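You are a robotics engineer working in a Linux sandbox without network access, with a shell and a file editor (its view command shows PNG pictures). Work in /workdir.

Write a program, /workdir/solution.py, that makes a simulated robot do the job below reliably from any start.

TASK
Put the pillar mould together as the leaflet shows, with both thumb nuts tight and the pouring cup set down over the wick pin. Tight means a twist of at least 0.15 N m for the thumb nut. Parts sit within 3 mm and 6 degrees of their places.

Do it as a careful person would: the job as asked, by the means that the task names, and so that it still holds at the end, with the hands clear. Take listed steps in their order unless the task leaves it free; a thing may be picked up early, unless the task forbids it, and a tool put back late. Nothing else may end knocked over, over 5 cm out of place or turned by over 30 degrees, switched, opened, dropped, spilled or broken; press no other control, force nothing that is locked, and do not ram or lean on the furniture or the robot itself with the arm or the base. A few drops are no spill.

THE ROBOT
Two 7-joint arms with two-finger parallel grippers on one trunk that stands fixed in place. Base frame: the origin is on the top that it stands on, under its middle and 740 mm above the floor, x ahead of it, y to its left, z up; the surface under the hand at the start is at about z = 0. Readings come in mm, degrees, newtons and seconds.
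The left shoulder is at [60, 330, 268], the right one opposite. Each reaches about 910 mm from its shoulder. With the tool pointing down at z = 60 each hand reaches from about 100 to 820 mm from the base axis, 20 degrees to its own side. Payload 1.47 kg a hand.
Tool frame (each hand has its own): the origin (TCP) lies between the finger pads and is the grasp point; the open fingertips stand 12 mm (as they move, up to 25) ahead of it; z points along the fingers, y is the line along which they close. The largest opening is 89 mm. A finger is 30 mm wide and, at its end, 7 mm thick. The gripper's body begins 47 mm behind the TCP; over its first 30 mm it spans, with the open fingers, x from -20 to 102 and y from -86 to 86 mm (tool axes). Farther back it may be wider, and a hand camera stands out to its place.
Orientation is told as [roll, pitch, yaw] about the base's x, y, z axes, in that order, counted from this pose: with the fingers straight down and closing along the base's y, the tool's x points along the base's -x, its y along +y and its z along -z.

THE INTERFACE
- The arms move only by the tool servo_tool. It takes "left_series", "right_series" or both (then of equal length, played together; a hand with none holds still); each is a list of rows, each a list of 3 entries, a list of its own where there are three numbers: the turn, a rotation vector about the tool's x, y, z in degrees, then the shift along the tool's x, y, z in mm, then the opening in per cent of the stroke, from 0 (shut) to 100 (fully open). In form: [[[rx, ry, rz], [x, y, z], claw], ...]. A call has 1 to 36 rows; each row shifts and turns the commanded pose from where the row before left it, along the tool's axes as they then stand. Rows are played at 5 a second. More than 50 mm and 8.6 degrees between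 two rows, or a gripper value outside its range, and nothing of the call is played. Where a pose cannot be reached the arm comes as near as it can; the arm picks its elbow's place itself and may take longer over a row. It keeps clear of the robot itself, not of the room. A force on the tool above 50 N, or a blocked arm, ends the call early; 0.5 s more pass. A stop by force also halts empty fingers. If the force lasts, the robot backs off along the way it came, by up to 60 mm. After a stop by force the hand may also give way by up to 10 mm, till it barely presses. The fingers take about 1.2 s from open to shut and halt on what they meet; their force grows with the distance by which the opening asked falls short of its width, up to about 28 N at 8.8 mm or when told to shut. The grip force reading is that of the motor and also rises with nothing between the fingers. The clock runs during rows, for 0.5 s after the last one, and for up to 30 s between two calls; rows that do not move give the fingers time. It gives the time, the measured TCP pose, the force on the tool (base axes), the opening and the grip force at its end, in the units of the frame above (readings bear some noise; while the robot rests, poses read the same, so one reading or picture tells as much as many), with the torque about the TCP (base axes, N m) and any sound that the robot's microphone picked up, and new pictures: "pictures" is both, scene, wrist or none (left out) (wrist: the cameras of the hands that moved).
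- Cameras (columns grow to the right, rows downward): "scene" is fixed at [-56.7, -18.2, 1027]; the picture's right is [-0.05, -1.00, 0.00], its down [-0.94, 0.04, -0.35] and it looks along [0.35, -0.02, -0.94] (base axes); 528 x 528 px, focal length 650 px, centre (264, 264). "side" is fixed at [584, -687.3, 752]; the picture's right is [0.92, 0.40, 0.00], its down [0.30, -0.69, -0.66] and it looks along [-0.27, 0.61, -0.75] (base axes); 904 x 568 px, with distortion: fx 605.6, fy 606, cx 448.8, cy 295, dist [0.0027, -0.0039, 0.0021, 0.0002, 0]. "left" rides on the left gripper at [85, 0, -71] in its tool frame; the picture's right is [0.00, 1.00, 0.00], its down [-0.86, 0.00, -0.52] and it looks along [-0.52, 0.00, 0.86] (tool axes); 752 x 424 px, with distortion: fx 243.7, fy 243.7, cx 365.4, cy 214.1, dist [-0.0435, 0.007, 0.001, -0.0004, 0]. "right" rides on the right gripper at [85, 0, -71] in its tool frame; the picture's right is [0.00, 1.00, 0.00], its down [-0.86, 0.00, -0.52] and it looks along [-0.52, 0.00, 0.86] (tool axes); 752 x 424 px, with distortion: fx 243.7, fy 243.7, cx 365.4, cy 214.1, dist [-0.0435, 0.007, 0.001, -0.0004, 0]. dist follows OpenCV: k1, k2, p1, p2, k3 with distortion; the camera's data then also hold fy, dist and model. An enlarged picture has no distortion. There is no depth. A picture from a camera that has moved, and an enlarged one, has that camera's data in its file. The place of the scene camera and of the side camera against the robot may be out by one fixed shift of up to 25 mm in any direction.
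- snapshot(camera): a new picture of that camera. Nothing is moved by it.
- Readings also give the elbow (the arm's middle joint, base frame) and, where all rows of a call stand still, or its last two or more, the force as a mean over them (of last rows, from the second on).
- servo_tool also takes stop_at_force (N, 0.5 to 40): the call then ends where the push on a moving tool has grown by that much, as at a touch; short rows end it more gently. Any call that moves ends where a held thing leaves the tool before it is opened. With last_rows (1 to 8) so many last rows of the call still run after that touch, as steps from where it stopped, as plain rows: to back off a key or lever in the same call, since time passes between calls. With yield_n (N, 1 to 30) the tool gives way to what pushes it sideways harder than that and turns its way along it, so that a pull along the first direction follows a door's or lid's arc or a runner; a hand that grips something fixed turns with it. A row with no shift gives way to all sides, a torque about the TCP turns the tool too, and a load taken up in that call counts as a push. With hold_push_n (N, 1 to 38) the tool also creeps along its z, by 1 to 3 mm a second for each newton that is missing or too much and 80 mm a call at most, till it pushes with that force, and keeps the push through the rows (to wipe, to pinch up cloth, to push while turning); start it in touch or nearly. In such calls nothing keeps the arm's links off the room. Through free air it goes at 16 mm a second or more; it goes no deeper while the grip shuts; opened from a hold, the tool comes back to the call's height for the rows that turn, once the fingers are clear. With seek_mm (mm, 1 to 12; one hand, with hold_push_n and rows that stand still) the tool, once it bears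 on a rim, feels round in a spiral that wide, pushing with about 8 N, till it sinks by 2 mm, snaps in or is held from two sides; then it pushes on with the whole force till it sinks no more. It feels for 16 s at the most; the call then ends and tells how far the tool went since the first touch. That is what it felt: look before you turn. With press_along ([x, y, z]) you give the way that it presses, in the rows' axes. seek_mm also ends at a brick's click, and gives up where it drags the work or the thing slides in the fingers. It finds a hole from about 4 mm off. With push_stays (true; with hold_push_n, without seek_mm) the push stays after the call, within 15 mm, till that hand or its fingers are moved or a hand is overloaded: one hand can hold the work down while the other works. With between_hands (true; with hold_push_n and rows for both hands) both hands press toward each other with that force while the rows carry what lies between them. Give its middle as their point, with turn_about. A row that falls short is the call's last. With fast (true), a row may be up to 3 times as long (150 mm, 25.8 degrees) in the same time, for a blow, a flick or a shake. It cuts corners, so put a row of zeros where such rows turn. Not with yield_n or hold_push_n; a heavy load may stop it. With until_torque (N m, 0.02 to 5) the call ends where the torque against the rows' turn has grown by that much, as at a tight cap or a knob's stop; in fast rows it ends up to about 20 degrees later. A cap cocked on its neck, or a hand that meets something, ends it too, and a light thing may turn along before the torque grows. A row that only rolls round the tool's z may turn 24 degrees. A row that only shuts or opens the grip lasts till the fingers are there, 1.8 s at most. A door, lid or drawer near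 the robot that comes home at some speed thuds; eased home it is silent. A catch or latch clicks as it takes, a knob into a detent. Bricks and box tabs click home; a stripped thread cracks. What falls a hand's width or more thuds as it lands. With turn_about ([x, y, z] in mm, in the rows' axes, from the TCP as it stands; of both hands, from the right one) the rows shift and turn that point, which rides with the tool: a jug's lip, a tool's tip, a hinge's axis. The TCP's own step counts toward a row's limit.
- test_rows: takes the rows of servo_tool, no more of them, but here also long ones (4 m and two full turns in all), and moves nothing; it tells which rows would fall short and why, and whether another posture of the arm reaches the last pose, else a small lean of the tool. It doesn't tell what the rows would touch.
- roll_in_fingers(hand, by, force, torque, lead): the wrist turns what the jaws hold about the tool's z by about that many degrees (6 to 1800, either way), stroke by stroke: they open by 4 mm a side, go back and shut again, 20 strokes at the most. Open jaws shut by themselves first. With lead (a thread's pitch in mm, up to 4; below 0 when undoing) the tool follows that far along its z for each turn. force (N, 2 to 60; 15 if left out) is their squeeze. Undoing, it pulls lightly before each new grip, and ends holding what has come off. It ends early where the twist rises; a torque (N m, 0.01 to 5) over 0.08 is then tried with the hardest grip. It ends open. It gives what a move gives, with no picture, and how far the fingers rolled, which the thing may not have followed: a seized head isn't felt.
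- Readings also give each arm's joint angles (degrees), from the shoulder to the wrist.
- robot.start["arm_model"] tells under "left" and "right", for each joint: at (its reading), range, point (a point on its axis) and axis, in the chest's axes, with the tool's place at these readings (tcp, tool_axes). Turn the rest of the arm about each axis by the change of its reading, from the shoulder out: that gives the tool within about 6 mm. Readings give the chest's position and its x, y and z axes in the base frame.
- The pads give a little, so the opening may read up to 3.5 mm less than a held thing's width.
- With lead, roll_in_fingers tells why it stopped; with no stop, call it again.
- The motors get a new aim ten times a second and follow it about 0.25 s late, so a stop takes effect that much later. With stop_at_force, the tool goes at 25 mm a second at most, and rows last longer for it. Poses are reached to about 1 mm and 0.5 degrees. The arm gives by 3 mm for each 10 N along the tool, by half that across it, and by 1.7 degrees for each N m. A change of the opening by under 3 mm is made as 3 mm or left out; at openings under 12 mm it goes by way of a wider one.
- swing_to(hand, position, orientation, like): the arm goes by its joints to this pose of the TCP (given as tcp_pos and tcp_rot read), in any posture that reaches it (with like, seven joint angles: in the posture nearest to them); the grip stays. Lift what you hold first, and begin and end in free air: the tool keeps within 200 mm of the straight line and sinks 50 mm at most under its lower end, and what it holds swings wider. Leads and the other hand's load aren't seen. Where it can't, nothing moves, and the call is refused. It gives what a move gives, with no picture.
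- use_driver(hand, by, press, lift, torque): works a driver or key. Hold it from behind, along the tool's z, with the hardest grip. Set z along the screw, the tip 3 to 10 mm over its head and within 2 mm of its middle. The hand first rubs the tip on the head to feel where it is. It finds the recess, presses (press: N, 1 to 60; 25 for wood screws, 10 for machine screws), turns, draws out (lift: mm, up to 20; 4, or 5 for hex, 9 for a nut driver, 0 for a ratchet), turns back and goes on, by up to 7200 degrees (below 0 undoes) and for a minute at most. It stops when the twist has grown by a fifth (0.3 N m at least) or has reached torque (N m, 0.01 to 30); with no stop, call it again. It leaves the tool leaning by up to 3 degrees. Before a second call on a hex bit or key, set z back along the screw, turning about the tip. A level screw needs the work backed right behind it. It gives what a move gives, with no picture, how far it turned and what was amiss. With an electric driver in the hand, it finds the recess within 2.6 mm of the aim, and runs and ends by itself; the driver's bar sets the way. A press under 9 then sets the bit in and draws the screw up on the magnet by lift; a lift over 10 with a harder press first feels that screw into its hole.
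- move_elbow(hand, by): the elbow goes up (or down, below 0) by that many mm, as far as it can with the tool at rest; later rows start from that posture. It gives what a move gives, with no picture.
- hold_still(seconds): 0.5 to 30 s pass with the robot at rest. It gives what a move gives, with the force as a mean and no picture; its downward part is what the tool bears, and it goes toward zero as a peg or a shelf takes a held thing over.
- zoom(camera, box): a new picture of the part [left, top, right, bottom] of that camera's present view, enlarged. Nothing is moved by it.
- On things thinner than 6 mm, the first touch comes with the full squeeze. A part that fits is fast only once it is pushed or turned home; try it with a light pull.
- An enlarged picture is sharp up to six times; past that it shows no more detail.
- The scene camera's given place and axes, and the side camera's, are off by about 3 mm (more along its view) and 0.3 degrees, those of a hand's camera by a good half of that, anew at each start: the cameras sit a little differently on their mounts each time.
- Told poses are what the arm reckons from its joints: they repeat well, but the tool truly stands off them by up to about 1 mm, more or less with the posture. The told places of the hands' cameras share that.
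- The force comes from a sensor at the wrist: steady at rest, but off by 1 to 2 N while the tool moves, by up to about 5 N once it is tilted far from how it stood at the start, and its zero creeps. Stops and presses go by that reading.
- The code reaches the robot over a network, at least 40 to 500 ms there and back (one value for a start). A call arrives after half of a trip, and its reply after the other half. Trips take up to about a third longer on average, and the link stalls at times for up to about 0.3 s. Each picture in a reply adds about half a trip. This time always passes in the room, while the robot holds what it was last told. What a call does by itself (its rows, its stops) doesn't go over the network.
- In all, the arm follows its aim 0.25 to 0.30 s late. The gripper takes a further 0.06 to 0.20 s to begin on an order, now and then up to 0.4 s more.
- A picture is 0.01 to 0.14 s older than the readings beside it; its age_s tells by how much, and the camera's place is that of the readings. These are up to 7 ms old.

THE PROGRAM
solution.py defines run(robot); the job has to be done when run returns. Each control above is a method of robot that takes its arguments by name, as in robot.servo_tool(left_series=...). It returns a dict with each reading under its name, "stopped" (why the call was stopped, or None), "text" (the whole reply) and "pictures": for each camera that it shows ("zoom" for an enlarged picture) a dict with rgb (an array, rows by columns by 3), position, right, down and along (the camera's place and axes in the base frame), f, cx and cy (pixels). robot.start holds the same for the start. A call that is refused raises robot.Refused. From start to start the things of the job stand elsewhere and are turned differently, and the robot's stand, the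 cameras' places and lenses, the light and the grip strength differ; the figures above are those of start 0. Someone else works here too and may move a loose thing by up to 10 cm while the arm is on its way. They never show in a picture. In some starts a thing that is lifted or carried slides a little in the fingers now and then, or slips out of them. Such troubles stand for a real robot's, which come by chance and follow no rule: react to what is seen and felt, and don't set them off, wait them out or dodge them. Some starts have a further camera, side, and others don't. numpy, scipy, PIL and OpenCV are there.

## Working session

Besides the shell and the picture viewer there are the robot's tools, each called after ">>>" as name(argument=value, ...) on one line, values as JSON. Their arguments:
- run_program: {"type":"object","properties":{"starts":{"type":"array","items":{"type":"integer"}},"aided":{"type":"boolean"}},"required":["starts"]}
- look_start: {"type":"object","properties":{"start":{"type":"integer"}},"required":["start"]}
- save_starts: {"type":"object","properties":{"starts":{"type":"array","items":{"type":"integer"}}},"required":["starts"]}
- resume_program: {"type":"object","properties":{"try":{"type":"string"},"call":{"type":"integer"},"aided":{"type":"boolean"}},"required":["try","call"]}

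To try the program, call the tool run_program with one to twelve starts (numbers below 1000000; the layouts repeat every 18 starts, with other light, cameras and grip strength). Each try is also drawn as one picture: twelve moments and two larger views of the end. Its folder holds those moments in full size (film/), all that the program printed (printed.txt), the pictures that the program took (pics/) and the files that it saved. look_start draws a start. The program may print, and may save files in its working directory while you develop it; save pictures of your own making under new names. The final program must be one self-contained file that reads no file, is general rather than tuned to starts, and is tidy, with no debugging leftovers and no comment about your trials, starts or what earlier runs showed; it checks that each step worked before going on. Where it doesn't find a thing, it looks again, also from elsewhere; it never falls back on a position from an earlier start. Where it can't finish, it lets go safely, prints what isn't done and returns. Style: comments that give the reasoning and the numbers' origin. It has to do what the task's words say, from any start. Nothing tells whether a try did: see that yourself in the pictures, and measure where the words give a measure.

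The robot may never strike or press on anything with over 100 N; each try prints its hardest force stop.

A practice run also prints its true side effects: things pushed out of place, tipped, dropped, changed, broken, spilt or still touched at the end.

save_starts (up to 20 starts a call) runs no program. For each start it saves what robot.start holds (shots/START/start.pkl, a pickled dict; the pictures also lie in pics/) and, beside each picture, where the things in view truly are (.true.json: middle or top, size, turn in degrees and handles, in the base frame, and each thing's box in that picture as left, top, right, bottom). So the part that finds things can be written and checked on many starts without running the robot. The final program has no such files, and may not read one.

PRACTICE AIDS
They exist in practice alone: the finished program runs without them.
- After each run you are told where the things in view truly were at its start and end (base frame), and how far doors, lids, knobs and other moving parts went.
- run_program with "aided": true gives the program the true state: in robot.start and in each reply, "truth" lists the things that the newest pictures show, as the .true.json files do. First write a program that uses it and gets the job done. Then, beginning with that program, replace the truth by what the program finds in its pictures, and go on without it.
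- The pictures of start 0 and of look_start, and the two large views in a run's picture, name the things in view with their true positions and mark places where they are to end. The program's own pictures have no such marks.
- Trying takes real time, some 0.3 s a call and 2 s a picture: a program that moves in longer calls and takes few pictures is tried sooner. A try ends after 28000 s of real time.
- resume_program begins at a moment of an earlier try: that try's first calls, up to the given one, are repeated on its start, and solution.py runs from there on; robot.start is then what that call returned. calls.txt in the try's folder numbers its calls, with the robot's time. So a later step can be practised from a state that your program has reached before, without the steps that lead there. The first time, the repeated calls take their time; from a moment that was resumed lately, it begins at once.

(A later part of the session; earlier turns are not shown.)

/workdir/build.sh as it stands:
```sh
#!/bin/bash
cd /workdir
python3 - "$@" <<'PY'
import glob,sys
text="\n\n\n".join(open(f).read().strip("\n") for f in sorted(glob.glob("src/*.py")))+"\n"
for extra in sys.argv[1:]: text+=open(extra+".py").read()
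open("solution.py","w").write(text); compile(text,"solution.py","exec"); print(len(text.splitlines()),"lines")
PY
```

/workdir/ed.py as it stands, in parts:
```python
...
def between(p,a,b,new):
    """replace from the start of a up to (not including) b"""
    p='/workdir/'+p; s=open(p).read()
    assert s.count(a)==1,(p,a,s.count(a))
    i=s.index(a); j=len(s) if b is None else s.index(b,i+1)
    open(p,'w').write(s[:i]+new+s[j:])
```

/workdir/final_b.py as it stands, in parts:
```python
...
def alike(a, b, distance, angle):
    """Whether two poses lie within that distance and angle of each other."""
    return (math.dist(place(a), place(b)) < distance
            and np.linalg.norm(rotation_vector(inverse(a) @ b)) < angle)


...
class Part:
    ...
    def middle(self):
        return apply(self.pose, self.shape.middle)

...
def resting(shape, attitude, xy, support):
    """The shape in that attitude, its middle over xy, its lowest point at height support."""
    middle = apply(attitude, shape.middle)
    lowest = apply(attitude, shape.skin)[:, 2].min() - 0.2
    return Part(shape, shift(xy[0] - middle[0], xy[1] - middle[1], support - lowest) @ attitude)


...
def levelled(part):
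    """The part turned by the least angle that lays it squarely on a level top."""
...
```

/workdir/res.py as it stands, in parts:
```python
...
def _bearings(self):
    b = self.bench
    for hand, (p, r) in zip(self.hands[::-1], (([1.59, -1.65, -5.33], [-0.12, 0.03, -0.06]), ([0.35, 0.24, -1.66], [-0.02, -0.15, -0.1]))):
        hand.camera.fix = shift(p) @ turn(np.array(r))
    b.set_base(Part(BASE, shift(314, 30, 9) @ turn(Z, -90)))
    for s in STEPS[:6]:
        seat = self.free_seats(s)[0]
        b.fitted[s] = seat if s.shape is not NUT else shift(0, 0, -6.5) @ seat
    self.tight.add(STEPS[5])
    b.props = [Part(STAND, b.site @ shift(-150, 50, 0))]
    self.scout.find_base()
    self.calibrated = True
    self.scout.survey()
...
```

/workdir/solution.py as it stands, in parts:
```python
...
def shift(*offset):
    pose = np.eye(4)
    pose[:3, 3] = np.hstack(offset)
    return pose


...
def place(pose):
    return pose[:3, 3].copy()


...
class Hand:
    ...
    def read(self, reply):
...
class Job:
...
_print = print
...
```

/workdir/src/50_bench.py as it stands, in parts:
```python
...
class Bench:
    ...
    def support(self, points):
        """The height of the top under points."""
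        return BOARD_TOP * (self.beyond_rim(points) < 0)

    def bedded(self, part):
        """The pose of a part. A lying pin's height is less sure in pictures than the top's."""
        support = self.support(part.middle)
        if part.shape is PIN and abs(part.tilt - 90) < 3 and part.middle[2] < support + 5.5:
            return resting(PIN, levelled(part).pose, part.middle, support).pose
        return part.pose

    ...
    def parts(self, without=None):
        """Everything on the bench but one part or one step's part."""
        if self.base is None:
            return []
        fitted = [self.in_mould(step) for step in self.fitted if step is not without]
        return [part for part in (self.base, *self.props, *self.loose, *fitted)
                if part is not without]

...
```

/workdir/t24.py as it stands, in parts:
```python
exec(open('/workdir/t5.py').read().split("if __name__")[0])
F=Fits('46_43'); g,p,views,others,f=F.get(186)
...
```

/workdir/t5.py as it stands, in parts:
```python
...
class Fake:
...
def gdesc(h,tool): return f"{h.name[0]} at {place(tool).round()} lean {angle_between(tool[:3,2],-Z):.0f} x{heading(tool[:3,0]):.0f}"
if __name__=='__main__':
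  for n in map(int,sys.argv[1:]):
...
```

>>> resume_program(try="061_start98", call=624, aided=true)

```text
start 98: the program ran to its end; ended at 2869 s after 902 calls; force stops 0; side effects: none; picture: runs/066_start98/film.png
truly, at the start (base frame, mm): wick pin middle [363.0, 180.0, 75.0], turned -90.0 degrees; mould half middle [201.0, -57.0, 49.0], turned -4.0 degrees; mould half middle [195.0, 63.0, 49.0], turned 33.0 degrees; clamp collar middle [248.0, -190.0, 21.0], turned -90.0 degrees; top plate middle [353.0, -190.0, 21.0], turned -90.0 degrees; pouring cup middle [288.0, 286.0, 25.0], turned 157.0 degrees; thumb nut middle [434.0, 56.0, 16.0], turned -137.0 degrees; thumb nut middle [449.0, -307.0, 16.0], turned -21.0 degrees; pillar mould leaflet middle [590.0, 30.0, 133.0], turned -90.0 degrees; mould base middle [313.0, 30.0, 70.0], turned -90.0 degrees; grey work board middle [323.0, 30.0, 17.0], turned -90.0 degrees
truly, at the end (base frame, mm): wick pin middle [313.0, 29.0, 75.0], turned 123.0 degrees; mould half middle [325.0, 29.0, 67.0], turned -90.0 degrees; mould half middle [302.0, 30.0, 67.0], turned 90.0 degrees; clamp collar middle [313.0, 29.0, 71.0], turned -90.0 degrees; top plate middle [314.0, 30.0, 111.0], turned -90.0 degrees; pouring cup middle [288.0, 286.0, 25.0], turned 157.0 degrees; thumb nut middle [433.0, 15.0, 16.0], turned -69.0 degrees; thumb nut middle [313.0, -26.0, 122.0], turned 19.0 degrees
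Setback while trying to fit the second thumb nut: the thumb nut is not where it was.
SHOVE thumb nut (372.57,47.47,18.51) yaw 20.00 tilt 179.94 [ 14. -53.   0.]
Setback while trying to fit the second thumb nut: the thumb nut is not where it was.
Setback while trying to fit the second thumb nut: the thumb nut is not where it was.
SHOVE thumb nut (370.61,0.98,16.39) yaw -163.02 tilt 179.90 [  0. -55.   0.]
Setback while trying to fit the second thumb nut: the thumb nut is not where it was.
Setback while trying to fit the second thumb nut: the second thumb nut is not to be found.
Setback while trying to fit the second thumb nut: the thumb nut is not where it was.
Setback while trying to fit the second thumb nut: the second thumb nut is not to be found.
Setback while trying to fit the second thumb nut: the thumb nut is not where it was.
Giving up: the second thumb nut is not to be found. Not done: fit the second thumb nut, tighten the second thumb nut, fit the pouring cup, check the wick pin.
cpu 439 pictures 320 calls 895
```

```bash
cd /workdir && grep -n -E "Setback|SHOVE|SEARCH|NOTED|not noted|find_base|shove|by_colour" runs/066_start98/log.txt | cut -c1-200 | head -70
```

```text
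3:   fit1 find_base<work mould base (313.82,29.18,69.30) yaw -90.26 tilt 0.28 share 0.87 moved (-0.2,-0.8,-0.2) (-0.0,-0.3,-0.3)
4:   fit2 by_colour [373.4   45.32] thumb nut (372.81,42.89,15.48) yaw -0.00 tilt 179.99 score 0.82
5:   fit3 by_colour [373.4   45.32] pouring cup (377.06,54.01,19.07) yaw 0.27 tilt 171.56 score 0.27
6:   NOTED glimpse<find_coloured thumb nut (372.81,42.89,15.48) yaw -0.00 tilt 179.99 truth [([371.0, 46.0, 16.0], -49.0, 180), ([313.0, -26.0, 122.0], 19.0, 0)]
7:   fit4 by_colour [282.76 285.91] thumb nut (274.08,275.52,23.67) yaw -18.13 tilt 56.60 score 0.50
8:   fit5 by_colour [282.76 285.91] pouring cup (288.94,283.44,24.41) yaw -0.00 tilt 0.18 score 0.96
9:   NOTED glimpse<find_coloured pouring cup (288.94,283.44,24.41) yaw -0.00 tilt 0.18 truth [([288.0, 286.0, 25.0], 157.0, 0)]
15:   fit7 SEARCH thumb nut at (373,43,40) r69 3 views 11 guesses cpu 3.9 truth [([371.0, 46.0, 16.0], -49.0, 180), ([313.0, -26.0, 122.0], 19.0, 0)]
40:   fit29 SEARCH thumb nut at (372,43,17) r44 3 views 11 guesses cpu 3.1 truth [([371.0, 46.0, 16.0], -49.0, 180), ([313.0, -26.0, 122.0], 19.0, 0)]
61:Setback while trying to fit the second thumb nut: the thumb nut is not where it was.
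64:   fit50 find_base<recover mould base (313.96,29.31,69.28) yaw -90.27 tilt 0.25 share 0.86 moved (0.1,0.1,-0.2) (-0.0,-0.2,-0.0)
66:   NOTED recognise<survey pouring cup (288.87,283.40,24.59) yaw 0.00 tilt 0.18 truth [([288.0, 286.0, 25.0], 157.0, 0)]
67:   fit52 by_colour [373.41  45.43] thumb nut (372.71,42.76,15.47) yaw -0.00 tilt 180.00 score 0.81
68:   fit53 by_colour [373.41  45.43] pouring cup (382.74,44.21,32.02) yaw -27.72 tilt 63.68 score 0.28
69:   fit54 by_colour [373.69  41.07] thumb nut (372.60,45.22,15.87) yaw -0.00 tilt 179.95 score 0.86
70:   fit55 by_colour [373.69  41.07] pouring cup (370.97,36.16,32.70) yaw -62.10 tilt 90.03 score 0.30
73:   fit56 by_colour [374.02  50.95] thumb nut (374.91,49.88,21.32) yaw 0.02 tilt 177.04 score 0.88
74:   fit57 by_colour [374.02  50.95] pouring cup (373.39,67.15,22.23) yaw -69.46 tilt 63.01 score 0.31
75:   fit58 by_colour [373.08  39.51] thumb nut (373.06,45.94,15.89) yaw 0.00 tilt 179.92 score 0.78
76:   fit59 by_colour [373.08  39.51] pouring cup (370.36,14.51,27.44) yaw -123.18 tilt 49.94 score 0.28
79:   fit60 by_colour [369.89  47.33] thumb nut (369.77,46.39,16.77) yaw 0.00 tilt 179.88 score 0.78
80:   fit61 by_colour [369.89  47.33] pouring cup (355.02,45.21,24.57) yaw 0.01 tilt 0.04 score 0.25
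91:   fit66 SEARCH thumb nut at (373,43,40) r125 3 views 11 guesses cpu 2.3 truth [([371.0, 46.0, 16.0], -49.0, 180), ([313.0, -26.0, 122.0], 19.0, 0)]
113:   fit85 SEARCH thumb nut at (373,47,18) r44 3 views 11 guesses cpu 2.4 truth [([371.0, 46.0, 16.0], -49.0, 180), ([313.0, -26.0, 122.0], 19.0, 0)]
135:   NOTED examine<hunt thumb nut (372.57,47.47,18.51) yaw 20.00 tilt 179.94 truth [([371.0, 46.0, 16.0], -49.0, 180), ([313.0, -26.0, 122.0], 19.0, 0)]
137:SHOVE thumb nut (372.57,47.47,18.51) yaw 20.00 tilt 179.94 [ 14. -53.   0.]
141:#87 t1346 set_opening<shove R (379.7,81.6,193.1) (-25.0,0.0,-75.0) F(0.5,-0.6,0.1) Tz-0.02 w0.0
142:#88 t1353 feel<shove R (380.4,82.0,34.3) (-25.0,0.0,-75.0) F(0.6,-0.6,0.2) Tz-0.01 w0.0 stop=3
143:#89 t1356 feel<shove R (394.0,28.5,33.8) (-25.0,0.0,-75.1) F(0.4,-0.2,-0.3) Tz0.01 w0.0 stop=5
144:#90 t1357 feel<shove R (393.2,33.0,33.8) (-25.1,0.0,-75.0) F(-0.3,-0.9,-0.1) Tz-0.01 w0.0 stop=5
146:#92 t1360 set_opening<shove R (393.3,32.2,191.9) (-25.0,0.0,-75.0) F(0.6,-0.9,-0.1) Tz-0.04 w89.0
150:   fit108 SEARCH thumb nut at (385,-1,40) r69 3 views 11 guesses cpu 2.7 truth [([371.0, 3.0, 16.0], -76.0, 180), ([313.0, -26.0, 122.0], 19.0, 0)]
175:   fit129 SEARCH thumb nut at (373,4,19) r44 3 views 11 guesses cpu 2.8 truth [([371.0, 3.0, 16.0], -76.0, 180), ([313.0, -26.0, 122.0], 19.0, 0)]
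195:Setback while trying to fit the second thumb nut: the thumb nut is not where it was.
198:   fit149 find_base<recover mould base (313.63,29.18,69.44) yaw -90.20 tilt 0.24 share 0.86 moved (0.5,-1.9,-0.1) (-0.0,-0.2,-0.2)
200:   NOTED recognise<survey pouring cup (288.97,283.60,24.64) yaw 0.00 tilt 0.14 truth [([288.0, 286.0, 25.0], 157.0, 0)]
201:   fit151 by_colour [373.64   3.74] thumb nut (372.60,0.87,15.72) yaw 0.00 tilt 179.96 score 0.83
202:   fit152 by_colour [373.64   3.74] pouring cup (378.00,20.51,31.91) yaw -123.26 tilt 90.01 score 0.28
203:   fit153 by_colour [372.81  -0.27] thumb nut (371.97,3.12,15.83) yaw -0.00 tilt 179.92 score 0.84
204:   fit154 by_colour [372.81  -0.27] pouring cup (368.65,-9.68,26.81) yaw -54.35 tilt 63.33 score 0.31
207:   fit155 by_colour [373.83   9.5 ] thumb nut (374.06,3.13,15.73) yaw -0.00 tilt 179.93 score 0.85
208:   fit156 by_colour [373.83   9.5 ] pouring cup (368.62,20.08,30.94) yaw -66.46 tilt 50.55 score 0.32
209:   fit157 by_colour [372.39  -1.97] thumb nut (372.78,4.11,15.85) yaw 0.02 tilt 179.93 score 0.80
210:   fit158 by_colour [372.39  -1.97] pouring cup (367.38,-21.43,27.32) yaw -134.84 tilt 45.94 score 0.27
213:   fit159 by_colour [369.79   5.75] thumb nut (368.21,6.28,17.08) yaw 74.70 tilt 6.39 score 0.69
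214:   fit160 by_colour [369.79   5.75] pouring cup (349.59,11.50,38.68) yaw 29.62 tilt 59.92 score 0.32
215:   NOTED glimpse<find_coloured thumb nut (368.21,6.28,17.08) yaw 74.70 tilt 6.39 truth [([371.0, 3.0, 16.0], -76.0, 180), ([313.0, -26.0, 122.0], 19.0, 0)]
225:   fit164 SEARCH thumb nut at (368,6,40) r69 3 views 11 guesses cpu 2.7 truth [([371.0, 3.0, 16.0], -76.0, 180), ([313.0, -26.0, 122.0], 19.0, 0)]
246:Setback while trying to fit the second thumb nut: the thumb nut is not where it was.
249:   fit185 find_base<recover mould base (313.86,29.17,69.40) yaw -90.22 tilt 0.28 share 0.87 moved (0.2,-0.0,-0.1) (-0.0,-0.3,-0.0)
251:   NOTED recognise<survey pouring cup (288.91,283.39,24.34) yaw -0.01 tilt 0.17 truth [([288.0, 286.0, 25.0], 157.0, 0)]
252:   fit187 by_colour [373.34   3.75] thumb nut (373.82,3.53,15.61) yaw 0.00 tilt 0.03 score 0.84
253:   fit188 by_colour [373.34   3.75] pouring cup (371.14,6.91,31.71) yaw -117.15 tilt 89.95 score 0.33
254:   fit189 by_colour [372.9   -0.17] thumb nut (372.13,3.16,15.70) yaw 0.00 tilt 179.93 score 0.84
255:   fit190 by_colour [372.9   -0.17] pouring cup (371.81,-7.68,32.23) yaw -59.95 tilt 89.99 score 0.30
258:   fit191 by_colour [372.55  -2.87] thumb nut (372.88,3.53,16.05) yaw -0.00 tilt 179.93 score 0.83
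259:   fit192 by_colour [372.55  -2.87] pouring cup (372.10,-26.04,27.92) yaw -112.48 tilt 59.10 score 0.30
260:   fit193 by_colour [373.82   9.23] thumb nut (375.01,10.20,22.83) yaw 0.00 tilt 179.21 score 0.87
261:   fit194 by_colour [373.82   9.23] pouring cup (376.13,30.03,27.53) yaw 85.77 tilt 100.15 score 0.31
264:   fit195 by_colour [373.8    1.08] thumb nut (373.61,2.73,16.49) yaw 0.02 tilt 179.87 score 0.76
265:   fit196 by_colour [373.8    1.08] pouring cup (356.69,-3.14,32.32) yaw 148.79 tilt 60.10 score 0.32
266:   fit197 by_colour [370.02   5.75] thumb nut (370.54,2.25,8.13) yaw 46.24 tilt 21.39 score 0.74
267:   fit198 by_colour [370.02   5.75] pouring cup (359.55,0.10,24.12) yaw 2.72 tilt 155.41 score 0.30
278:   fit203 SEARCH thumb nut at (374,4,40) r125 3 views 11 guesses cpu 3.2 truth [([371.0, 3.0, 16.0], -76.0, 180), ([313.0, -26.0, 122.0], 19.0, 0)]
300:   fit222 SEARCH thumb nut at (373,4,18) r44 3 views 11 guesses cpu 3.0 truth [([371.0, 3.0, 16.0], -76.0, 180), ([313.0, -26.0, 122.0], 19.0, 0)]
322:   fit241 SEARCH thumb nut at (314,30,40) r125 3 views 11 guesses cpu 2.9 truth [([371.0, 3.0, 16.0], -76.0, 180), ([313.0, -26.0, 122.0], 19.0, 0)]
342:   fit258 SEARCH thumb nut at (370,2,15) r44 3 views 11 guesses cpu 2.5 truth [([371.0, 3.0, 16.0], -76.0, 180), ([313.0, -26.0, 122.0], 19.0, 0)]
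366:   NOTED examine<hunt thumb nut (370.61,0.98,16.39) yaw -163.02 tilt 179.90 truth [([371.0, 3.0, 16.0], -76.0, 180), ([313.0, -26.0, 122.0], 19.0, 0)]
368:SHOVE thumb nut (370.61,0.98,16.39) yaw -163.02 tilt 179.90 [  0. -55.   0.]
372:#228 t1652 set_opening<shove R (382.6,32.2,193.1) (-24.8,-0.2,-90.1) F(0.8,-0.5,-0.6) Tz-0.01 w0.0
```

>>> save_starts(starts=[98])

```text
shots/98: start.pkl, pics/000_scene.true.json, pics/000_right.true.json, pics/000_left.true.json, pics/000_side.true.json
```

```bash
cd /workdir && python3 - <<'EOF'
exec(open('/workdir/t5.py').read().split("if __name__")[0])
job=Job(Fake(98))
s="MOUNTS = "+repr({h.name:h.mount.tolist() for h in job.hands})+"\n"
t=open('/workdir/res.py').read().replace("        hand.camera.fix = shift(p)","        _print(hand.name, place(hand.mount), np.array(MOUNTS[hand.name])[:3, 3]); hand.mount = np.array(MOUNTS[hand.name])\n        hand.camera.fix = shift(p)")
open('/workdir/res.py','w').write(t+s)
EOF
./build.sh dbg res && python3 -c "import runpy; runpy.run_path('solution.py')"
```

```text
2758 lines
```

>>> resume_program(try="061_start98", call=624, aided=true)

```text
start 98: the program ran to its end; ended at 2657 s after 750 calls; force stops 0; side effects: none; picture: runs/068_start98/film.png
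truly, at the start (base frame, mm): wick pin middle [363.0, 180.0, 75.0], turned -90.0 degrees; mould half middle [201.0, -57.0, 49.0], turned -4.0 degrees; mould half middle [195.0, 63.0, 49.0], turned 33.0 degrees; clamp collar middle [248.0, -190.0, 21.0], turned -90.0 degrees; top plate middle [353.0, -190.0, 21.0], turned -90.0 degrees; pouring cup middle [288.0, 286.0, 25.0], turned 157.0 degrees; thumb nut middle [434.0, 56.0, 16.0], turned -137.0 degrees; thumb nut middle [449.0, -307.0, 16.0], turned -21.0 degrees; pillar mould leaflet middle [590.0, 30.0, 133.0], turned -90.0 degrees; mould base middle [313.0, 30.0, 70.0], turned -90.0 degrees; grey work board middle [323.0, 30.0, 17.0], turned -90.0 degrees
truly, at the end (base frame, mm): wick pin middle [313.0, 29.0, 75.0], turned 123.0 degrees; mould half middle [325.0, 29.0, 67.0], turned -90.0 degrees; mould half middle [302.0, 30.0, 67.0], turned 90.0 degrees; clamp collar middle [313.0, 30.0, 71.0], turned -90.0 degrees; top plate middle [314.0, 30.0, 111.0], turned -90.0 degrees; pouring cup middle [313.0, 30.0, 124.0], turned -113.0 degrees; thumb nut middle [313.0, 86.0, 122.0], turned 180.0 degrees; thumb nut middle [313.0, -26.0, 122.0], turned 18.0 degrees
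left [ 84.38   0.9  -70.6 ] [ 83.7  -0.9 -70.5]
right [ 84.4    0.05 -70.5 ] [ 85.8   -0.33 -70.3 ]
SHOVE thumb nut (371.21,45.49,15.32) yaw 0.10 tilt 179.87 [  0. -55.   0.]
SHOVE thumb nut (372.56,-7.13,14.65) yaw 0.01 tilt 179.87 [  0. -55.   0.]
Setback while trying to fit the second thumb nut: the second thumb nut does not come to lie so that it can be fitted.
Setback while trying to fit the second thumb nut: the fingers touched something beside the thumb nut.
Setback while trying to fit the second thumb nut: the fingers touched something beside the thumb nut.
Setback while trying to fit the second thumb nut: the fingers touched something beside the thumb nut.
Setback while trying to fit the second thumb nut: the fingers touched something beside the thumb nut.
Setback while trying to fit the second thumb nut: the fingers touched something beside the thumb nut.
Setback while trying to fit the second thumb nut: the second thumb nut does not come to lie so that it can be fitted.
Setback while trying to fit the second thumb nut: the second thumb nut does not come to lie so that it can be fitted.
The mould is put together, both nuts are tight and the cup is on.
cpu 256 pictures 184 calls 747
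```

```bash
cd /workdir && grep -n -E "Setback|SHOVE|NOTED|STAGING|<pick|<set_down|review<confirm" runs/068_start98/log.txt | grep -v "cup" | sed -e 's/, (\[313.0, -26.*//' -e 's/thumb nut/nut/g' -e 's/ Tz[-0-9.]*//' | cut -c1-170 | head -130
```

```text
6:   NOTED glimpse<find_coloured nut (371.92,44.95,15.50) yaw -0.00 tilt 179.99 truth [([371.0, 46.0, 16.0], -49.0, 180)
10:   STAGING nut (371.92,44.95,15.50) yaw -0.00 tilt 179.99 -> none cpu 12
59:   NOTED examine<doubt nut (371.21,45.49,15.32) yaw 0.10 tilt 179.87 truth [([371.0, 46.0, 16.0], -49.0, 180)
60:   STAGING nut (371.21,45.49,15.32) yaw 0.10 tilt 179.87 -> none cpu 12
61:SHOVE nut (371.21,45.49,15.32) yaw 0.10 tilt 179.87 [  0. -55.   0.]
116:   NOTED examine<doubt nut (372.56,-7.13,14.65) yaw 0.01 tilt 179.87 truth [([371.0, -7.0, 16.0], -58.0, 180)
117:   STAGING nut (372.56,-7.13,14.65) yaw 0.01 tilt 179.87 -> none cpu 8
118:SHOVE nut (372.56,-7.13,14.65) yaw 0.01 tilt 179.87 [  0. -55.   0.]
169:   NOTED examine<doubt nut (372.56,-58.05,15.09) yaw 79.99 tilt 179.90 truth [([371.0, -58.0, 16.0], -56.0, 180)
170:   STAGING nut (372.56,-58.05,15.09) yaw 79.99 tilt 179.90 -> right w25.4 c3.0 nut (394.00,-135.00,16.00) yaw 105.00 tilt 180.00 cpu 7
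172:   fit126 review<confirm nut (372.57,-58.03,15.14) yaw 80.03 tilt 179.87 share 0.88 moved (0.0,0.0,0.0) (0.1,-0.1,0.0)
173:   fit127 review<confirm nut (372.62,-58.12,15.19) yaw 80.03 tilt 179.72 share 0.87 moved (0.1,-0.1,0.0) (0.2,0.0,0.0)
176:#89 t1394 set_opening<pick R (383.4,-56.6,192.5) (0.2,0.1,-175.1) F(0.5,-0.3,0.3) w35.5
177:#90 t1400 feel<pick R (384.0,-57.1,58.0) (0.2,0.1,-175.1) F(0.3,-0.8,-0.3) w35.5 stop=4
178:   fit128 review<confirm nut (372.58,-57.97,15.40) yaw 80.06 tilt 179.68 share 0.85 moved (0.0,0.1,0.3) (-0.3,-0.1,0.0)
179:   fit129 review<confirm nut (372.58,-58.01,15.46) yaw 80.03 tilt 178.89 share 0.87 moved (0.0,0.0,0.3) (-1.2,0.1,-0.0)
180:   fit130 review<confirm nut (372.58,-57.99,15.49) yaw 80.06 tilt 179.10 share 0.87 moved (-0.0,-0.0,0.1) (-0.6,0.1,-0.0)
181:#93 t1403 move<pick R (383.9,-57.2,57.8) (0.2,0.1,-175.1) F(0.6,-0.5,-0.4) w35.5
182:#94 t1403 feel<pick R (383.8,-57.1,55.8) (0.2,0.1,-175.1) F(0.4,-0.6,-0.2) w35.5 stop=4
183:#95 t1405 feel<pick R (384.3,-57.1,35.9) (0.2,0.1,-175.1) F(0.3,-0.9,0.2) w35.5 stop=4
184:#96 t1406 set_opening<pick R (384.0,-57.3,35.8) (0.2,0.1,-175.1) F(0.2,-0.9,0.5) w25.6
185:#97 t1408 feel<pick R (383.9,-57.1,66.0) (0.2,0.1,-175.1) F(0.4,-0.4,-0.6) w25.6 stop=15
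189:#101 t1418 feel<set_down R (404.2,-129.3,35.6) (0.1,0.1,-150.3) F(0.2,-1.3,0.4) w25.6 stop=3 TOUCH
193:   STAGING nut (394.00,-135.00,16.00) yaw 105.00 tilt 180.00 -> right w25.4 c5.2 nut (394.00,-135.00,24.05) yaw -15.00 tilt 90.00 cpu 5
195:   fit132 review<confirm nut (394.71,-135.90,17.37) yaw 104.99 tilt 179.95 share 0.90 moved (0.7,-0.9,1.4) (-0.0,0.0,-0.0)
199:#111 t1439 set_opening<pick R (402.5,-148.3,192.9) (-0.2,59.8,-60.1) F(0.8,-0.5,0.2) w35.5
200:#112 t1445 feel<pick R (411.2,-164.0,61.3) (-0.3,59.8,-60.2) F(1.1,-0.6,0.1) w35.5 stop=4
201:   fit133 review<confirm nut (393.95,-135.14,17.45) yaw 104.99 tilt 179.96 share 0.73 moved (-0.8,0.8,0.1) (0.0,-0.0,-0.0)
202:   fit134 review<confirm nut (393.23,-133.24,10.35) yaw 104.97 tilt 177.10 share 0.71 moved (-1.5,2.7,-7.0) (2.7,1.1,-0.0)
244:   NOTED examine<doubt nut (394.37,-134.80,15.29) yaw 139.98 tilt 179.89 truth [([393.0, -135.0, 16.0], -31.0, 180)
245:   STAGING nut (394.37,-134.80,15.29) yaw 139.98 tilt 179.89 -> right w25.4 c2.0 nut (394.00,-135.00,16.00) yaw 105.00 tilt 180.00 cpu 2
247:   fit169 review<confirm nut (394.33,-134.82,15.45) yaw 139.98 tilt 179.86 share 0.87 moved (-0.0,-0.0,0.2) (-0.0,0.1,-0.0)
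248:   fit170 review<confirm nut (394.29,-134.82,15.52) yaw 139.97 tilt 179.48 share 0.83 moved (-0.0,0.0,0.1) (0.0,0.4,-0.0)
251:#140 t1499 set_opening<pick R (394.3,-135.1,192.5) (0.1,-0.1,-114.9) F(0.5,-0.8,-0.3) w35.5
252:#141 t1505 feel<pick R (394.5,-135.0,57.9) (0.1,-0.1,-114.9) F(0.7,-1.2,-0.1) w35.5 stop=4
253:   fit171 review<confirm nut (394.27,-134.81,15.59) yaw 140.02 tilt 179.89 share 0.86 moved (-0.1,0.0,0.1) (-0.1,0.0,0.0)
254:   fit172 review<confirm nut (394.24,-134.79,15.74) yaw 140.02 tilt 179.67 share 0.88 moved (-0.0,0.0,0.2) (-0.2,-0.1,0.0)
255:#144 t1507 move<pick R (394.5,-134.9,58.1) (0.1,-0.1,-114.9) F(0.5,-1.1,-0.1) w35.5
256:#145 t1508 feel<pick R (394.6,-135.1,55.8) (0.1,-0.1,-114.9) F(0.8,-0.8,-0.2) w35.5 stop=4
257:#146 t1509 feel<pick R (394.8,-135.0,35.7) (0.1,-0.1,-114.9) F(0.4,-0.8,0.0) w35.5 stop=4
258:#147 t1511 set_opening<pick R (394.6,-135.1,35.5) (0.1,-0.1,-114.9) F(0.2,-0.8,-0.2) w25.6
259:#148 t1512 feel<pick R (394.0,-134.6,65.8) (0.1,-0.1,-114.9) F(0.5,-0.8,-0.8) w25.6 stop=15
263:#152 t1523 feel<set_down R (393.7,-134.7,35.4) (-0.1,-0.1,-149.8) F(-0.3,-0.7,0.6) w25.6 stop=3 TOUCH
267:Setback while trying to fit the second nut: the second nut does not come to lie so that it can be fitted.
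278:   NOTED recognise<survey nut (395.53,-128.67,23.78) yaw 105.01 tilt 178.98 truth [([392.0, -135.0, 16.0], -66.0, 180)
279:   STAGING nut (395.53,-128.67,23.78) yaw 105.01 tilt 178.98 -> right w25.4 c3.2 nut (394.00,-135.00,21.47) yaw 165.00 tilt 90.00 cpu 3
282:   fit180 review<confirm nut (393.72,-132.73,21.20) yaw 105.00 tilt 179.96 share 0.90 moved (-1.8,-4.1,-2.6) (0.0,0.0,-0.0)
283:   STAGING nut (393.72,-132.73,21.20) yaw 105.00 tilt 179.96 -> right w25.4 c2.6 nut (374.00,-225.00,23.24) yaw -150.00 tilt 90.00 cpu 13
285:   fit182 review<confirm nut (394.56,-134.62,20.07) yaw 105.02 tilt 179.90 share 0.70 moved (0.8,-1.9,-1.1) (0.1,0.0,0.0)
286:   fit183 review<confirm nut (389.76,-134.84,7.07) yaw 105.01 tilt 170.83 share 0.84 moved (-4.0,-2.1,-14.1) (-2.1,8.9,0.0)
287:   STAGING nut (389.76,-134.84,7.07) yaw 105.01 tilt 170.83 -> none cpu 1
327:   NOTED examine<doubt nut (393.79,-134.92,14.79) yaw 0.08 tilt 179.83 truth [([392.0, -135.0, 16.0], -66.0, 180)
328:   STAGING nut (393.79,-134.92,14.79) yaw 0.08 tilt 179.83 -> right w25.4 c2.0 nut (394.00,-135.00,16.00) yaw -45.00 tilt 180.00 cpu 2
330:   fit219 review<confirm nut (393.78,-134.92,14.87) yaw 0.11 tilt 179.76 share 0.87 moved (-0.0,0.0,0.1) (0.2,0.0,0.0)
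331:   fit220 review<confirm nut (393.70,-135.08,14.96) yaw 0.11 tilt 179.68 share 0.87 moved (-0.1,-0.2,0.1) (-0.1,0.2,0.0)
334:#199 t1611 set_opening<pick R (393.7,-135.0,192.0) (-0.2,0.0,-90.0) F(-0.1,-1.0,-0.4) w35.5
335:#200 t1617 feel<pick R (393.8,-135.2,57.9) (-0.2,-0.1,-90.0) F(0.1,-0.6,-0.2) w35.5 stop=4
336:   fit221 review<confirm nut (393.72,-135.01,14.99) yaw 0.06 tilt 179.87 share 0.84 moved (-0.1,-0.1,0.1) (0.1,-0.1,-0.0)
337:   fit222 review<confirm nut (393.74,-134.92,15.02) yaw 0.10 tilt 178.97 share 0.83 moved (-0.0,-0.0,0.2) (0.8,-0.3,-0.0)
338:   fit223 review<confirm nut (393.34,-134.98,15.27) yaw 0.06 tilt 179.67 share 0.89 moved (-0.4,0.0,0.3) (-0.4,-0.2,-0.0)
339:#203 t1619 move<pick R (393.9,-135.2,58.2) (-0.2,0.0,-90.0) F(0.3,-0.9,0.1) w35.5
340:#204 t1620 feel<pick R (393.9,-135.0,55.9) (-0.2,0.0,-90.0) F(0.2,-0.7,-0.6) w35.5 stop=4
341:#205 t1622 feel<pick R (394.6,-135.0,42.3) (-0.2,0.0,-90.0) F(0.4,-0.9,0.1) w35.5 stop=4 TOUCH
342:Setback while trying to fit the second nut: the fingers touched something beside the nut.
353:   NOTED recognise<survey nut (393.82,-134.93,14.67) yaw 0.11 tilt 179.87 truth [([392.0, -135.0, 16.0], -66.0, 180)
354:   STAGING nut (393.82,-134.93,14.67) yaw 0.11 tilt 179.87 -> right w25.4 c2.0 nut (394.00,-135.00,16.00) yaw 90.00 tilt 180.00 cpu 3
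357:   fit230 review<confirm nut (393.73,-134.88,14.91) yaw 0.12 tilt 179.82 share 0.86 moved (-0.1,0.1,0.2) (0.2,-0.1,0.0)
358:   fit231 review<confirm nut (393.66,-134.82,14.97) yaw 0.12 tilt 179.81 share 0.88 moved (-0.1,0.1,0.1) (0.0,-0.0,-0.0)
361:#225 t1643 set_opening<pick R (393.6,-135.1,192.4) (-0.1,0.1,135.2) F(0.5,-0.4,-0.4) w35.5
362:#226 t1649 feel<pick R (393.7,-134.9,58.2) (-0.1,0.1,135.2) F(0.4,-0.9,-0.6) w35.5 stop=4
363:   fit232 review<confirm nut (393.76,-134.85,15.31) yaw 0.07 tilt 179.78 share 0.86 moved (0.0,0.0,0.4) (-0.0,-0.2,-0.1)
364:   fit233 review<confirm nut (393.66,-134.79,15.30) yaw 0.07 tilt 179.57 share 0.88 moved (-0.1,0.1,-0.0) (-0.1,-0.2,-0.0)
365:#229 t1651 move<pick R (393.6,-134.9,58.2) (-0.1,0.1,135.2) F(0.7,-0.6,-0.4) w35.5
366:#230 t1652 feel<pick R (393.8,-135.2,56.2) (-0.1,0.1,135.2) F(0.5,-0.7,-0.7) w35.5 stop=4
367:#231 t1653 feel<pick R (393.7,-134.7,42.3) (0.0,0.1,135.2) F(0.8,-0.8,0.6) w35.5 stop=4 TOUCH
368:Setback while trying to fit the second nut: the fingers touched something beside the nut.
379:   NOTED recognise<survey nut (393.74,-134.94,14.84) yaw 0.16 tilt 179.80 truth [([392.0, -135.0, 16.0], -66.0, 180)
380:   STAGING nut (393.74,-134.94,14.84) yaw 0.16 tilt 179.80 -> right w25.4 c2.0 nut (394.00,-135.00,16.00) yaw 135.00 tilt 180.00 cpu 4
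383:   fit240 review<confirm nut (393.76,-134.86,14.95) yaw 0.20 tilt 179.78 share 0.84 moved (0.0,0.1,0.1) (0.2,-0.0,0.0)
384:   fit241 review<confirm nut (394.25,-135.24,18.48) yaw 0.08 tilt 172.71 share 0.56 moved (0.5,-0.3,3.6) (-3.1,6.7,0.1)
385:   fit242 review<confirm nut (393.54,-134.71,15.24) yaw 0.20 tilt 179.63 share 0.86 moved (-0.2,0.2,0.3) (-0.1,-0.3,-0.0)
388:#251 t1676 set_opening<pick R (393.5,-135.1,192.2) (0.2,-0.1,90.0) F(0.5,-0.6,-0.8) w34.9
389:#252 t1682 feel<pick R (393.7,-135.1,58.0) (0.2,-0.1,90.0) F(0.7,-0.6,-0.7) w34.9 stop=4
390:   fit243 review<confirm nut (393.69,-134.87,14.93) yaw 0.15 tilt 179.75 share 0.84 moved (-0.1,-0.0,-0.0) (0.2,-0.1,-0.0)
391:   fit244 review<confirm nut (393.70,-134.80,15.00) yaw 0.20 tilt 178.64 share 0.84 moved (-0.1,0.1,0.0) (1.1,-0.2,0.0)
392:   fit245 review<confirm nut (393.55,-134.83,14.92) yaw 0.15 tilt 179.57 share 0.86 moved (-0.1,0.0,-0.0) (0.2,0.1,0.0)
393:#255 t1684 move<pick R (393.7,-135.1,58.0) (0.2,-0.1,90.0) F(0.7,-0.2,-0.8) w34.9
394:#256 t1685 feel<pick R (393.6,-135.1,55.3) (0.2,-0.1,90.0) F(0.7,-0.7,-0.7) w34.9 stop=4
395:#257 t1687 feel<pick R (394.3,-134.6,42.3) (0.2,-0.1,90.0) F(0.7,-0.5,-0.1) w34.9 stop=4 TOUCH
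396:Setback while trying to fit the second nut: the fingers touched something beside the nut.
407:   NOTED recognise<survey nut (393.81,-134.92,14.70) yaw 0.24 tilt 179.83 truth [([392.0, -135.0, 16.0], -66.0, 180)
408:   STAGING nut (393.81,-134.92,14.70) yaw 0.24 tilt 179.83 -> right w25.4 c2.0 nut (394.00,-135.00,16.00) yaw 105.00 tilt 180.00 cpu 2
411:   fit252 review<confirm nut (393.71,-134.89,14.77) yaw 0.22 tilt 179.93 share 0.86 moved (-0.1,0.0,0.1) (0.1,-0.0,-0.0)
412:   fit253 review<confirm nut (393.55,-134.99,15.19) yaw 0.22 tilt 179.87 share 0.86 moved (-0.2,-0.1,0.4) (-0.2,0.0,-0.0)
415:#277 t1711 set_opening<pick R (393.5,-134.5,192.1) (-0.1,0.0,105.2) F(0.4,-0.8,-1.0) w35.5
416:#278 t1717 feel<pick R (394.0,-135.2,58.0) (0.0,0.0,105.2) F(0.9,-0.7,-0.8) w35.5 stop=4
417:   fit254 review<confirm nut (393.68,-134.92,15.03) yaw 0.23 tilt 179.89 share 0.84 moved (-0.0,-0.0,0.3) (-0.0,-0.1,0.0)
418:   fit255 review<confirm nut (393.69,-134.90,15.05) yaw 0.22 tilt 179.56 share 0.84 moved (-0.0,-0.0,0.3) (0.2,-0.3,-0.0)
419:   fit256 review<confirm nut (393.53,-135.02,15.34) yaw 0.23 tilt 179.80 share 0.89 moved (-0.1,-0.1,0.3) (-0.2,0.2,-0.0)
420:#281 t1719 move<pick R (394.2,-135.1,58.3) (-0.1,0.0,105.2) F(0.8,-0.6,-0.9) w35.5
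421:#282 t1720 feel<pick R (394.2,-135.3,56.0) (-0.1,0.0,105.2) F(0.6,-0.7,-0.6) w35.5 stop=4
422:#283 t1721 feel<pick R (394.2,-134.9,36.2) (-0.1,0.0,105.2) F(1.8,0.1,0.5) w35.2 stop=4
423:#284 t1722 set_opening<pick R (393.2,-135.2,35.9) (-0.1,0.0,105.2) F(0.5,-0.5,-0.5) w25.6
424:#285 t1724 feel<pick R (393.7,-135.1,65.7) (-0.1,0.0,105.2) F(0.2,-0.8,-1.2) w25.6 stop=15
428:#289 t1736 feel<set_down R (393.7,-135.2,35.7) (0.1,0.0,-149.8) F(0.0,-0.6,0.5) w25.6 stop=3 TOUCH
432:   STAGING nut (394.00,-135.00,16.00) yaw 105.00 tilt 180.00 -> right w25.4 c5.2 nut (394.00,-135.00,24.05) yaw -15.00 tilt 90.00 cpu 5
434:   fit258 review<confirm nut (394.02,-135.96,17.14) yaw 105.03 tilt 179.87 share 0.85 moved (0.0,-1.0,1.1) (0.1,-0.1,0.0)
435:   fit259 review<confirm nut (391.39,-131.46,4.35) yaw 104.91 tilt 173.63 share 0.83 moved (-2.6,3.5,-11.6) (5.6,2.9,-0.0)
439:#299 t1756 set_opening<pick R (401.3,-148.3,193.3) (-0.2,60.0,-60.2) F(0.9,-0.3,-0.3) w35.5
440:#300 t1762 feel<pick R (410.3,-163.8,61.4) (-0.2,60.0,-60.3) F(1.0,-0.3,0.0) w35.5 stop=4
441:   fit260 review<confirm nut (393.29,-135.40,16.04) yaw 105.01 tilt 179.80 share 0.83 moved (-0.7,0.6,-1.1) (-0.0,0.2,-0.0)
442:   fit261 review<confirm nut (391.75,-132.40,8.23) yaw 104.97 tilt 173.35 share 0.77 moved (-2.3,3.6,-8.9) (5.8,3.3,0.0)
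443:#303 t1764 move<pick R (410.1,-163.7,60.1) (-0.2,60.0,-60.3) F(0.9,-0.3,-0.2) w35.5
444:#304 t1765 feel<pick R (409.9,-163.6,45.3) (-0.2,60.0,-60.3) F(1.2,0.1,-0.3) w35.5 stop=4
445:#305 t1767 feel<pick R (401.3,-148.5,35.3) (-0.2,60.0,-60.2) F(1.7,-0.6,0.2) w35.5 stop=4
446:#306 t1768 set_opening<pick R (401.2,-148.4,35.3) (-0.3,60.0,-60.3) F(1.0,-0.5,0.0) w25.6
447:#307 t1770 feel<pick R (401.5,-148.3,64.9) (-0.3,60.0,-60.3) F(1.0,-0.6,-0.9) w25.6 stop=15
452:#312 t1786 feel<set_down R (398.3,-117.5,39.0) (0.2,-30.1,-105.1) F(0.2,-0.3,0.7) w25.6 stop=3 TOUCH
456:   STAGING nut (394.00,-135.00,21.28) yaw -15.00 tilt 90.00 -> right w25.4 c3.3 nut (394.00,-135.00,18.67) yaw 135.00 tilt 0.00 cpu 1
458:   fit263 review<confirm nut (394.47,-135.69,21.22) yaw -15.64 tilt 89.79 share 0.80 moved (0.5,-0.7,-0.1) (-0.2,0.1,0.1)
459:   fit264 review<confirm nut (394.58,-135.72,20.86) yaw -16.81 tilt 89.49 share 0.78 moved (0.6,-0.7,-0.4) (-0.5,0.1,0.1)
507:   NOTED examine<doubt nut (394.20,-135.84,21.49) yaw 165.25 tilt 89.86 truth [([393.0, -136.0, 22.0], -14.0, 90)
508:   STAGING nut (394.20,-135.84,21.49) yaw 165.25 tilt 89.86 -> right w25.4 c3.3 nut (394.00,-135.00,18.67) yaw 135.00 tilt 0.00 cpu 1
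510:   fit307 review<confirm nut (394.16,-135.73,21.30) yaw 165.63 tilt 89.96 share 0.86 moved (-0.0,0.1,-0.2) (-0.0,0.0,0.3)
511:   fit308 review<confirm nut (394.01,-135.57,21.32) yaw 165.50 tilt 89.64 share 0.83 moved (-0.2,0.2,0.0) (-0.3,0.1,-0.0)
514:#342 t1842 set_opening<pick R (389.5,-154.0,195.8) (-0.1,45.0,-104.4) F(0.8,-0.6,-0.3) w35.5
515:#343 t1847 feel<pick R (385.5,-167.3,73.2) (-0.2,44.9,-104.5) F(0.8,-0.8,0.2) w35.5 stop=4
516:   fit309 review<confirm nut (394.17,-135.70,21.25) yaw 165.81 tilt 89.94 share 0.77 moved (0.0,0.0,-0.0) (-0.1,0.0,0.2)
517:   fit310 review<confirm nut (394.17,-135.72,21.20) yaw 165.80 tilt 89.51 share 0.77 moved (0.0,0.0,-0.1) (-0.4,0.1,0.3)
518:   fit311 review<confirm nut (394.21,-135.21,22.37) yaw 165.42 tilt 89.38 share 0.85 moved (0.0,0.5,1.1) (-0.5,0.1,-0.2)
```

```bash
cd /workdir && grep -n "^def refit" -B22 -A40 src/30_vision.py; grep -n "^def levelled" -A22 src/*.py; grep -n "^def resting" -A10 src/*.py
```

```text
257-                                    for e in np.eye(len(state))])
258-        for tolerance in stage * np.geomspace(0.6, 0.2, 6):
259-            pose = pose_for(state)
260-            gaps, trust = np.hstack([edges.match(edges.levels(pose), tolerance) for edges in found])
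261-            weighted = jacobian.T * trust * 0.25  # neighbouring samples share their errors
262-            state = state + np.linalg.solve(weighted @ jacobian + np.diag(prior),
263-                                            weighted @ gaps - prior * state)
264-    pose = pose_for(state)
265-    hits = np.concatenate([edges.hits(pose) for edges in found])
266-    return Part(part.shape, pose), hits.sum() / max(len(hits), 25)
267-
268-
269-def levelled(part):
270-    """The part turned by the least angle that lays it squarely on a level top."""
271-    up = part.pose[2, :3]
272-    if part.shape.is_round and abs(up[2]) < 0.7:
273-        square = up * (1, 1, 0)
274-    else:
275-        square = up * (abs(up) == abs(up).max())
276-    return part.moved(about(part.middle, least_turn(part.pose[:3, :3] @ square, Z)))
277-
278-
279:def refit(part, views, reach, others=()):
280-    """Fit a part that most likely rests squarely, but may lean on something."""
281-    if part.shape is PIN and part.tilt < 10:  # it stands in a hole, and can only lean
282-        return fit(part, views, (1.5, 1.5, 0.3, 1.2, 1.2, 0.1), min(reach, 4), others,
283-                   frame=shift(place(part.pose)))
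284-    if part.shape is PIN and len(views) < 2:  # one view leaves a rod's tilt open
285-        return fit(part, views, RESTING, reach, others)
286-    rested, share = levelled(part), 0.0
287-    if alike(rested.pose, part.pose, math.inf, 20):
288-        rested, share = fit(rested, views, RESTING, reach, others)
289-    if share > 0.85:
290-        return rested, share
291-    tilted, tilted_share = fit(part, views, FREE, reach, others)
292-    return (tilted, tilted_share) if tilted_share > share + 0.08 else (rested, share)
293-
294-
295-def slid_along(pin, views, others):
296-    """The pin slid along itself to where most of it shows, since its sides cannot tell that;
297-    and whether its sides end there. Those of a long rim, which may pass for it, go on."""
298-    def evidence(guess, way):
299-        guess = guess.moved(shift(way * guess.axis))
300-        return sum((Edges(guess, view, others, 0.7, False).hits(guess.pose) - 0.5).sum()
301-                   for view in views)
302-
303-    pin = pin.moved(shift(max(range(-36, 37, 3), key=lambda way: evidence(pin, way)) * pin.axis))
304-    # 40 mm of both sides make 32 samples in each view.
305-    return pin, evidence(pin, 0) - max(evidence(pin, 40), evidence(pin, -40)) > 6 * len(views)
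306-
307-
308-def new_colour(view, colour, known):
309-    """The pixels of a colour that no known part accounts for."""
310-    mask = (view.layer(colour, 0.7) > 0.5).astype(np.uint8)
311-    mask = cv2.morphologyEx(mask, cv2.MORPH_CLOSE, np.ones((3, 3), np.uint8))
312-    for part in known:
313-        wooden = part.shape in (STAND, BAR)  # wood may pass for yellow
314-        if part.shape.colour == colour or wooden and colour == "yellow":
315-            mask[cv2.dilate(silhouette(part, view, 1), np.ones((7, 7), np.uint8)) > 0] = 0
316-    return mask
317-
318-
319-def blobs(view, colour, z, known):
src/30_vision.py:269:def levelled(part):
src/30_vision.py-270-    """The part turned by the least angle that lays it squarely on a level top."""
src/30_vision.py-271-    up = part.pose[2, :3]
src/30_vision.py-272-    if part.shape.is_round and abs(up[2]) < 0.7:
src/30_vision.py-273-        square = up * (1, 1, 0)
src/30_vision.py-274-    else:
src/30_vision.py-275-        square = up * (abs(up) == abs(up).max())
src/30_vision.py-276-    return part.moved(about(part.middle, least_turn(part.pose[:3, :3] @ square, Z)))
src/30_vision.py-277-
src/30_vision.py-278-
src/30_vision.py-279-def refit(part, views, reach, others=()):
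src/30_vision.py-280-    """Fit a part that most likely rests squarely, but may lean on something."""
src/30_vision.py-281-    if part.shape is PIN and part.tilt < 10:  # it stands in a hole, and can only lean
src/30_vision.py-282-        return fit(part, views, (1.5, 1.5, 0.3, 1.2, 1.2, 0.1), min(reach, 4), others,
src/30_vision.py-283-                   frame=shift(place(part.pose)))
src/30_vision.py-284-    if part.shape is PIN and len(views) < 2:  # one view leaves a rod's tilt open
src/30_vision.py-285-        return fit(part, views, RESTING, reach, others)
src/30_vision.py-286-    rested, share = levelled(part), 0.0
src/30_vision.py-287-    if alike(rested.pose, part.pose, math.inf, 20):
src/30_vision.py-288-        rested, share = fit(rested, views, RESTING, reach, others)
src/30_vision.py-289-    if share > 0.85:
src/30_vision.py-290-        return rested, share
src/30_vision.py-291-    tilted, tilted_share = fit(part, views, FREE, reach, others)
src/20_shapes.py:212:def resting(shape, attitude, xy, support):
src/20_shapes.py-213-    """The shape in that attitude, its middle over xy, its lowest point at height support."""
src/20_shapes.py-214-    middle = apply(attitude, shape.middle)
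src/20_shapes.py-215-    lowest = apply(attitude, shape.skin)[:, 2].min() - 0.2
src/20_shapes.py-216-    return Part(shape, shift(xy[0] - middle[0], xy[1] - middle[1], support - lowest) @ attitude)
src/20_shapes.py-217-
src/20_shapes.py-218-
src/20_shapes.py-219-# ----------------------------------------------------------------------------------------
src/20_shapes.py-220-# The gripper, as boxes in its tool frame, measured in pictures taken square-on
src/20_shapes.py-221-# ----------------------------------------------------------------------------------------
src/20_shapes.py-222-
```

```bash
cd /workdir && cat > e.py <<'EOF'
from ed import *
between('src/50_bench.py','    def bedded(self, part):','    def before_walls',
'''    def bedded(self, part):
        """The pose of a part. For one that has fallen over and lies flat on the top, the
        fingertips need its height more exactly than pictures give it."""
        rest = resting(part.shape, levelled(part).pose, part.middle, self.support(part.middle))
        lies_flat = (part.tilt > 25 and alike(rest.pose, part.pose, math.inf, 3)
                     and part.middle[2] < rest.middle[2] + 3.5)  # not on the 4 mm pin
        return rest.pose if lies_flat else part.pose

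''')
EOF
python3 e.py
./D '{"thumb nut":2,"pouring cup":1}' 0.3
```

```text
2763 lines
```

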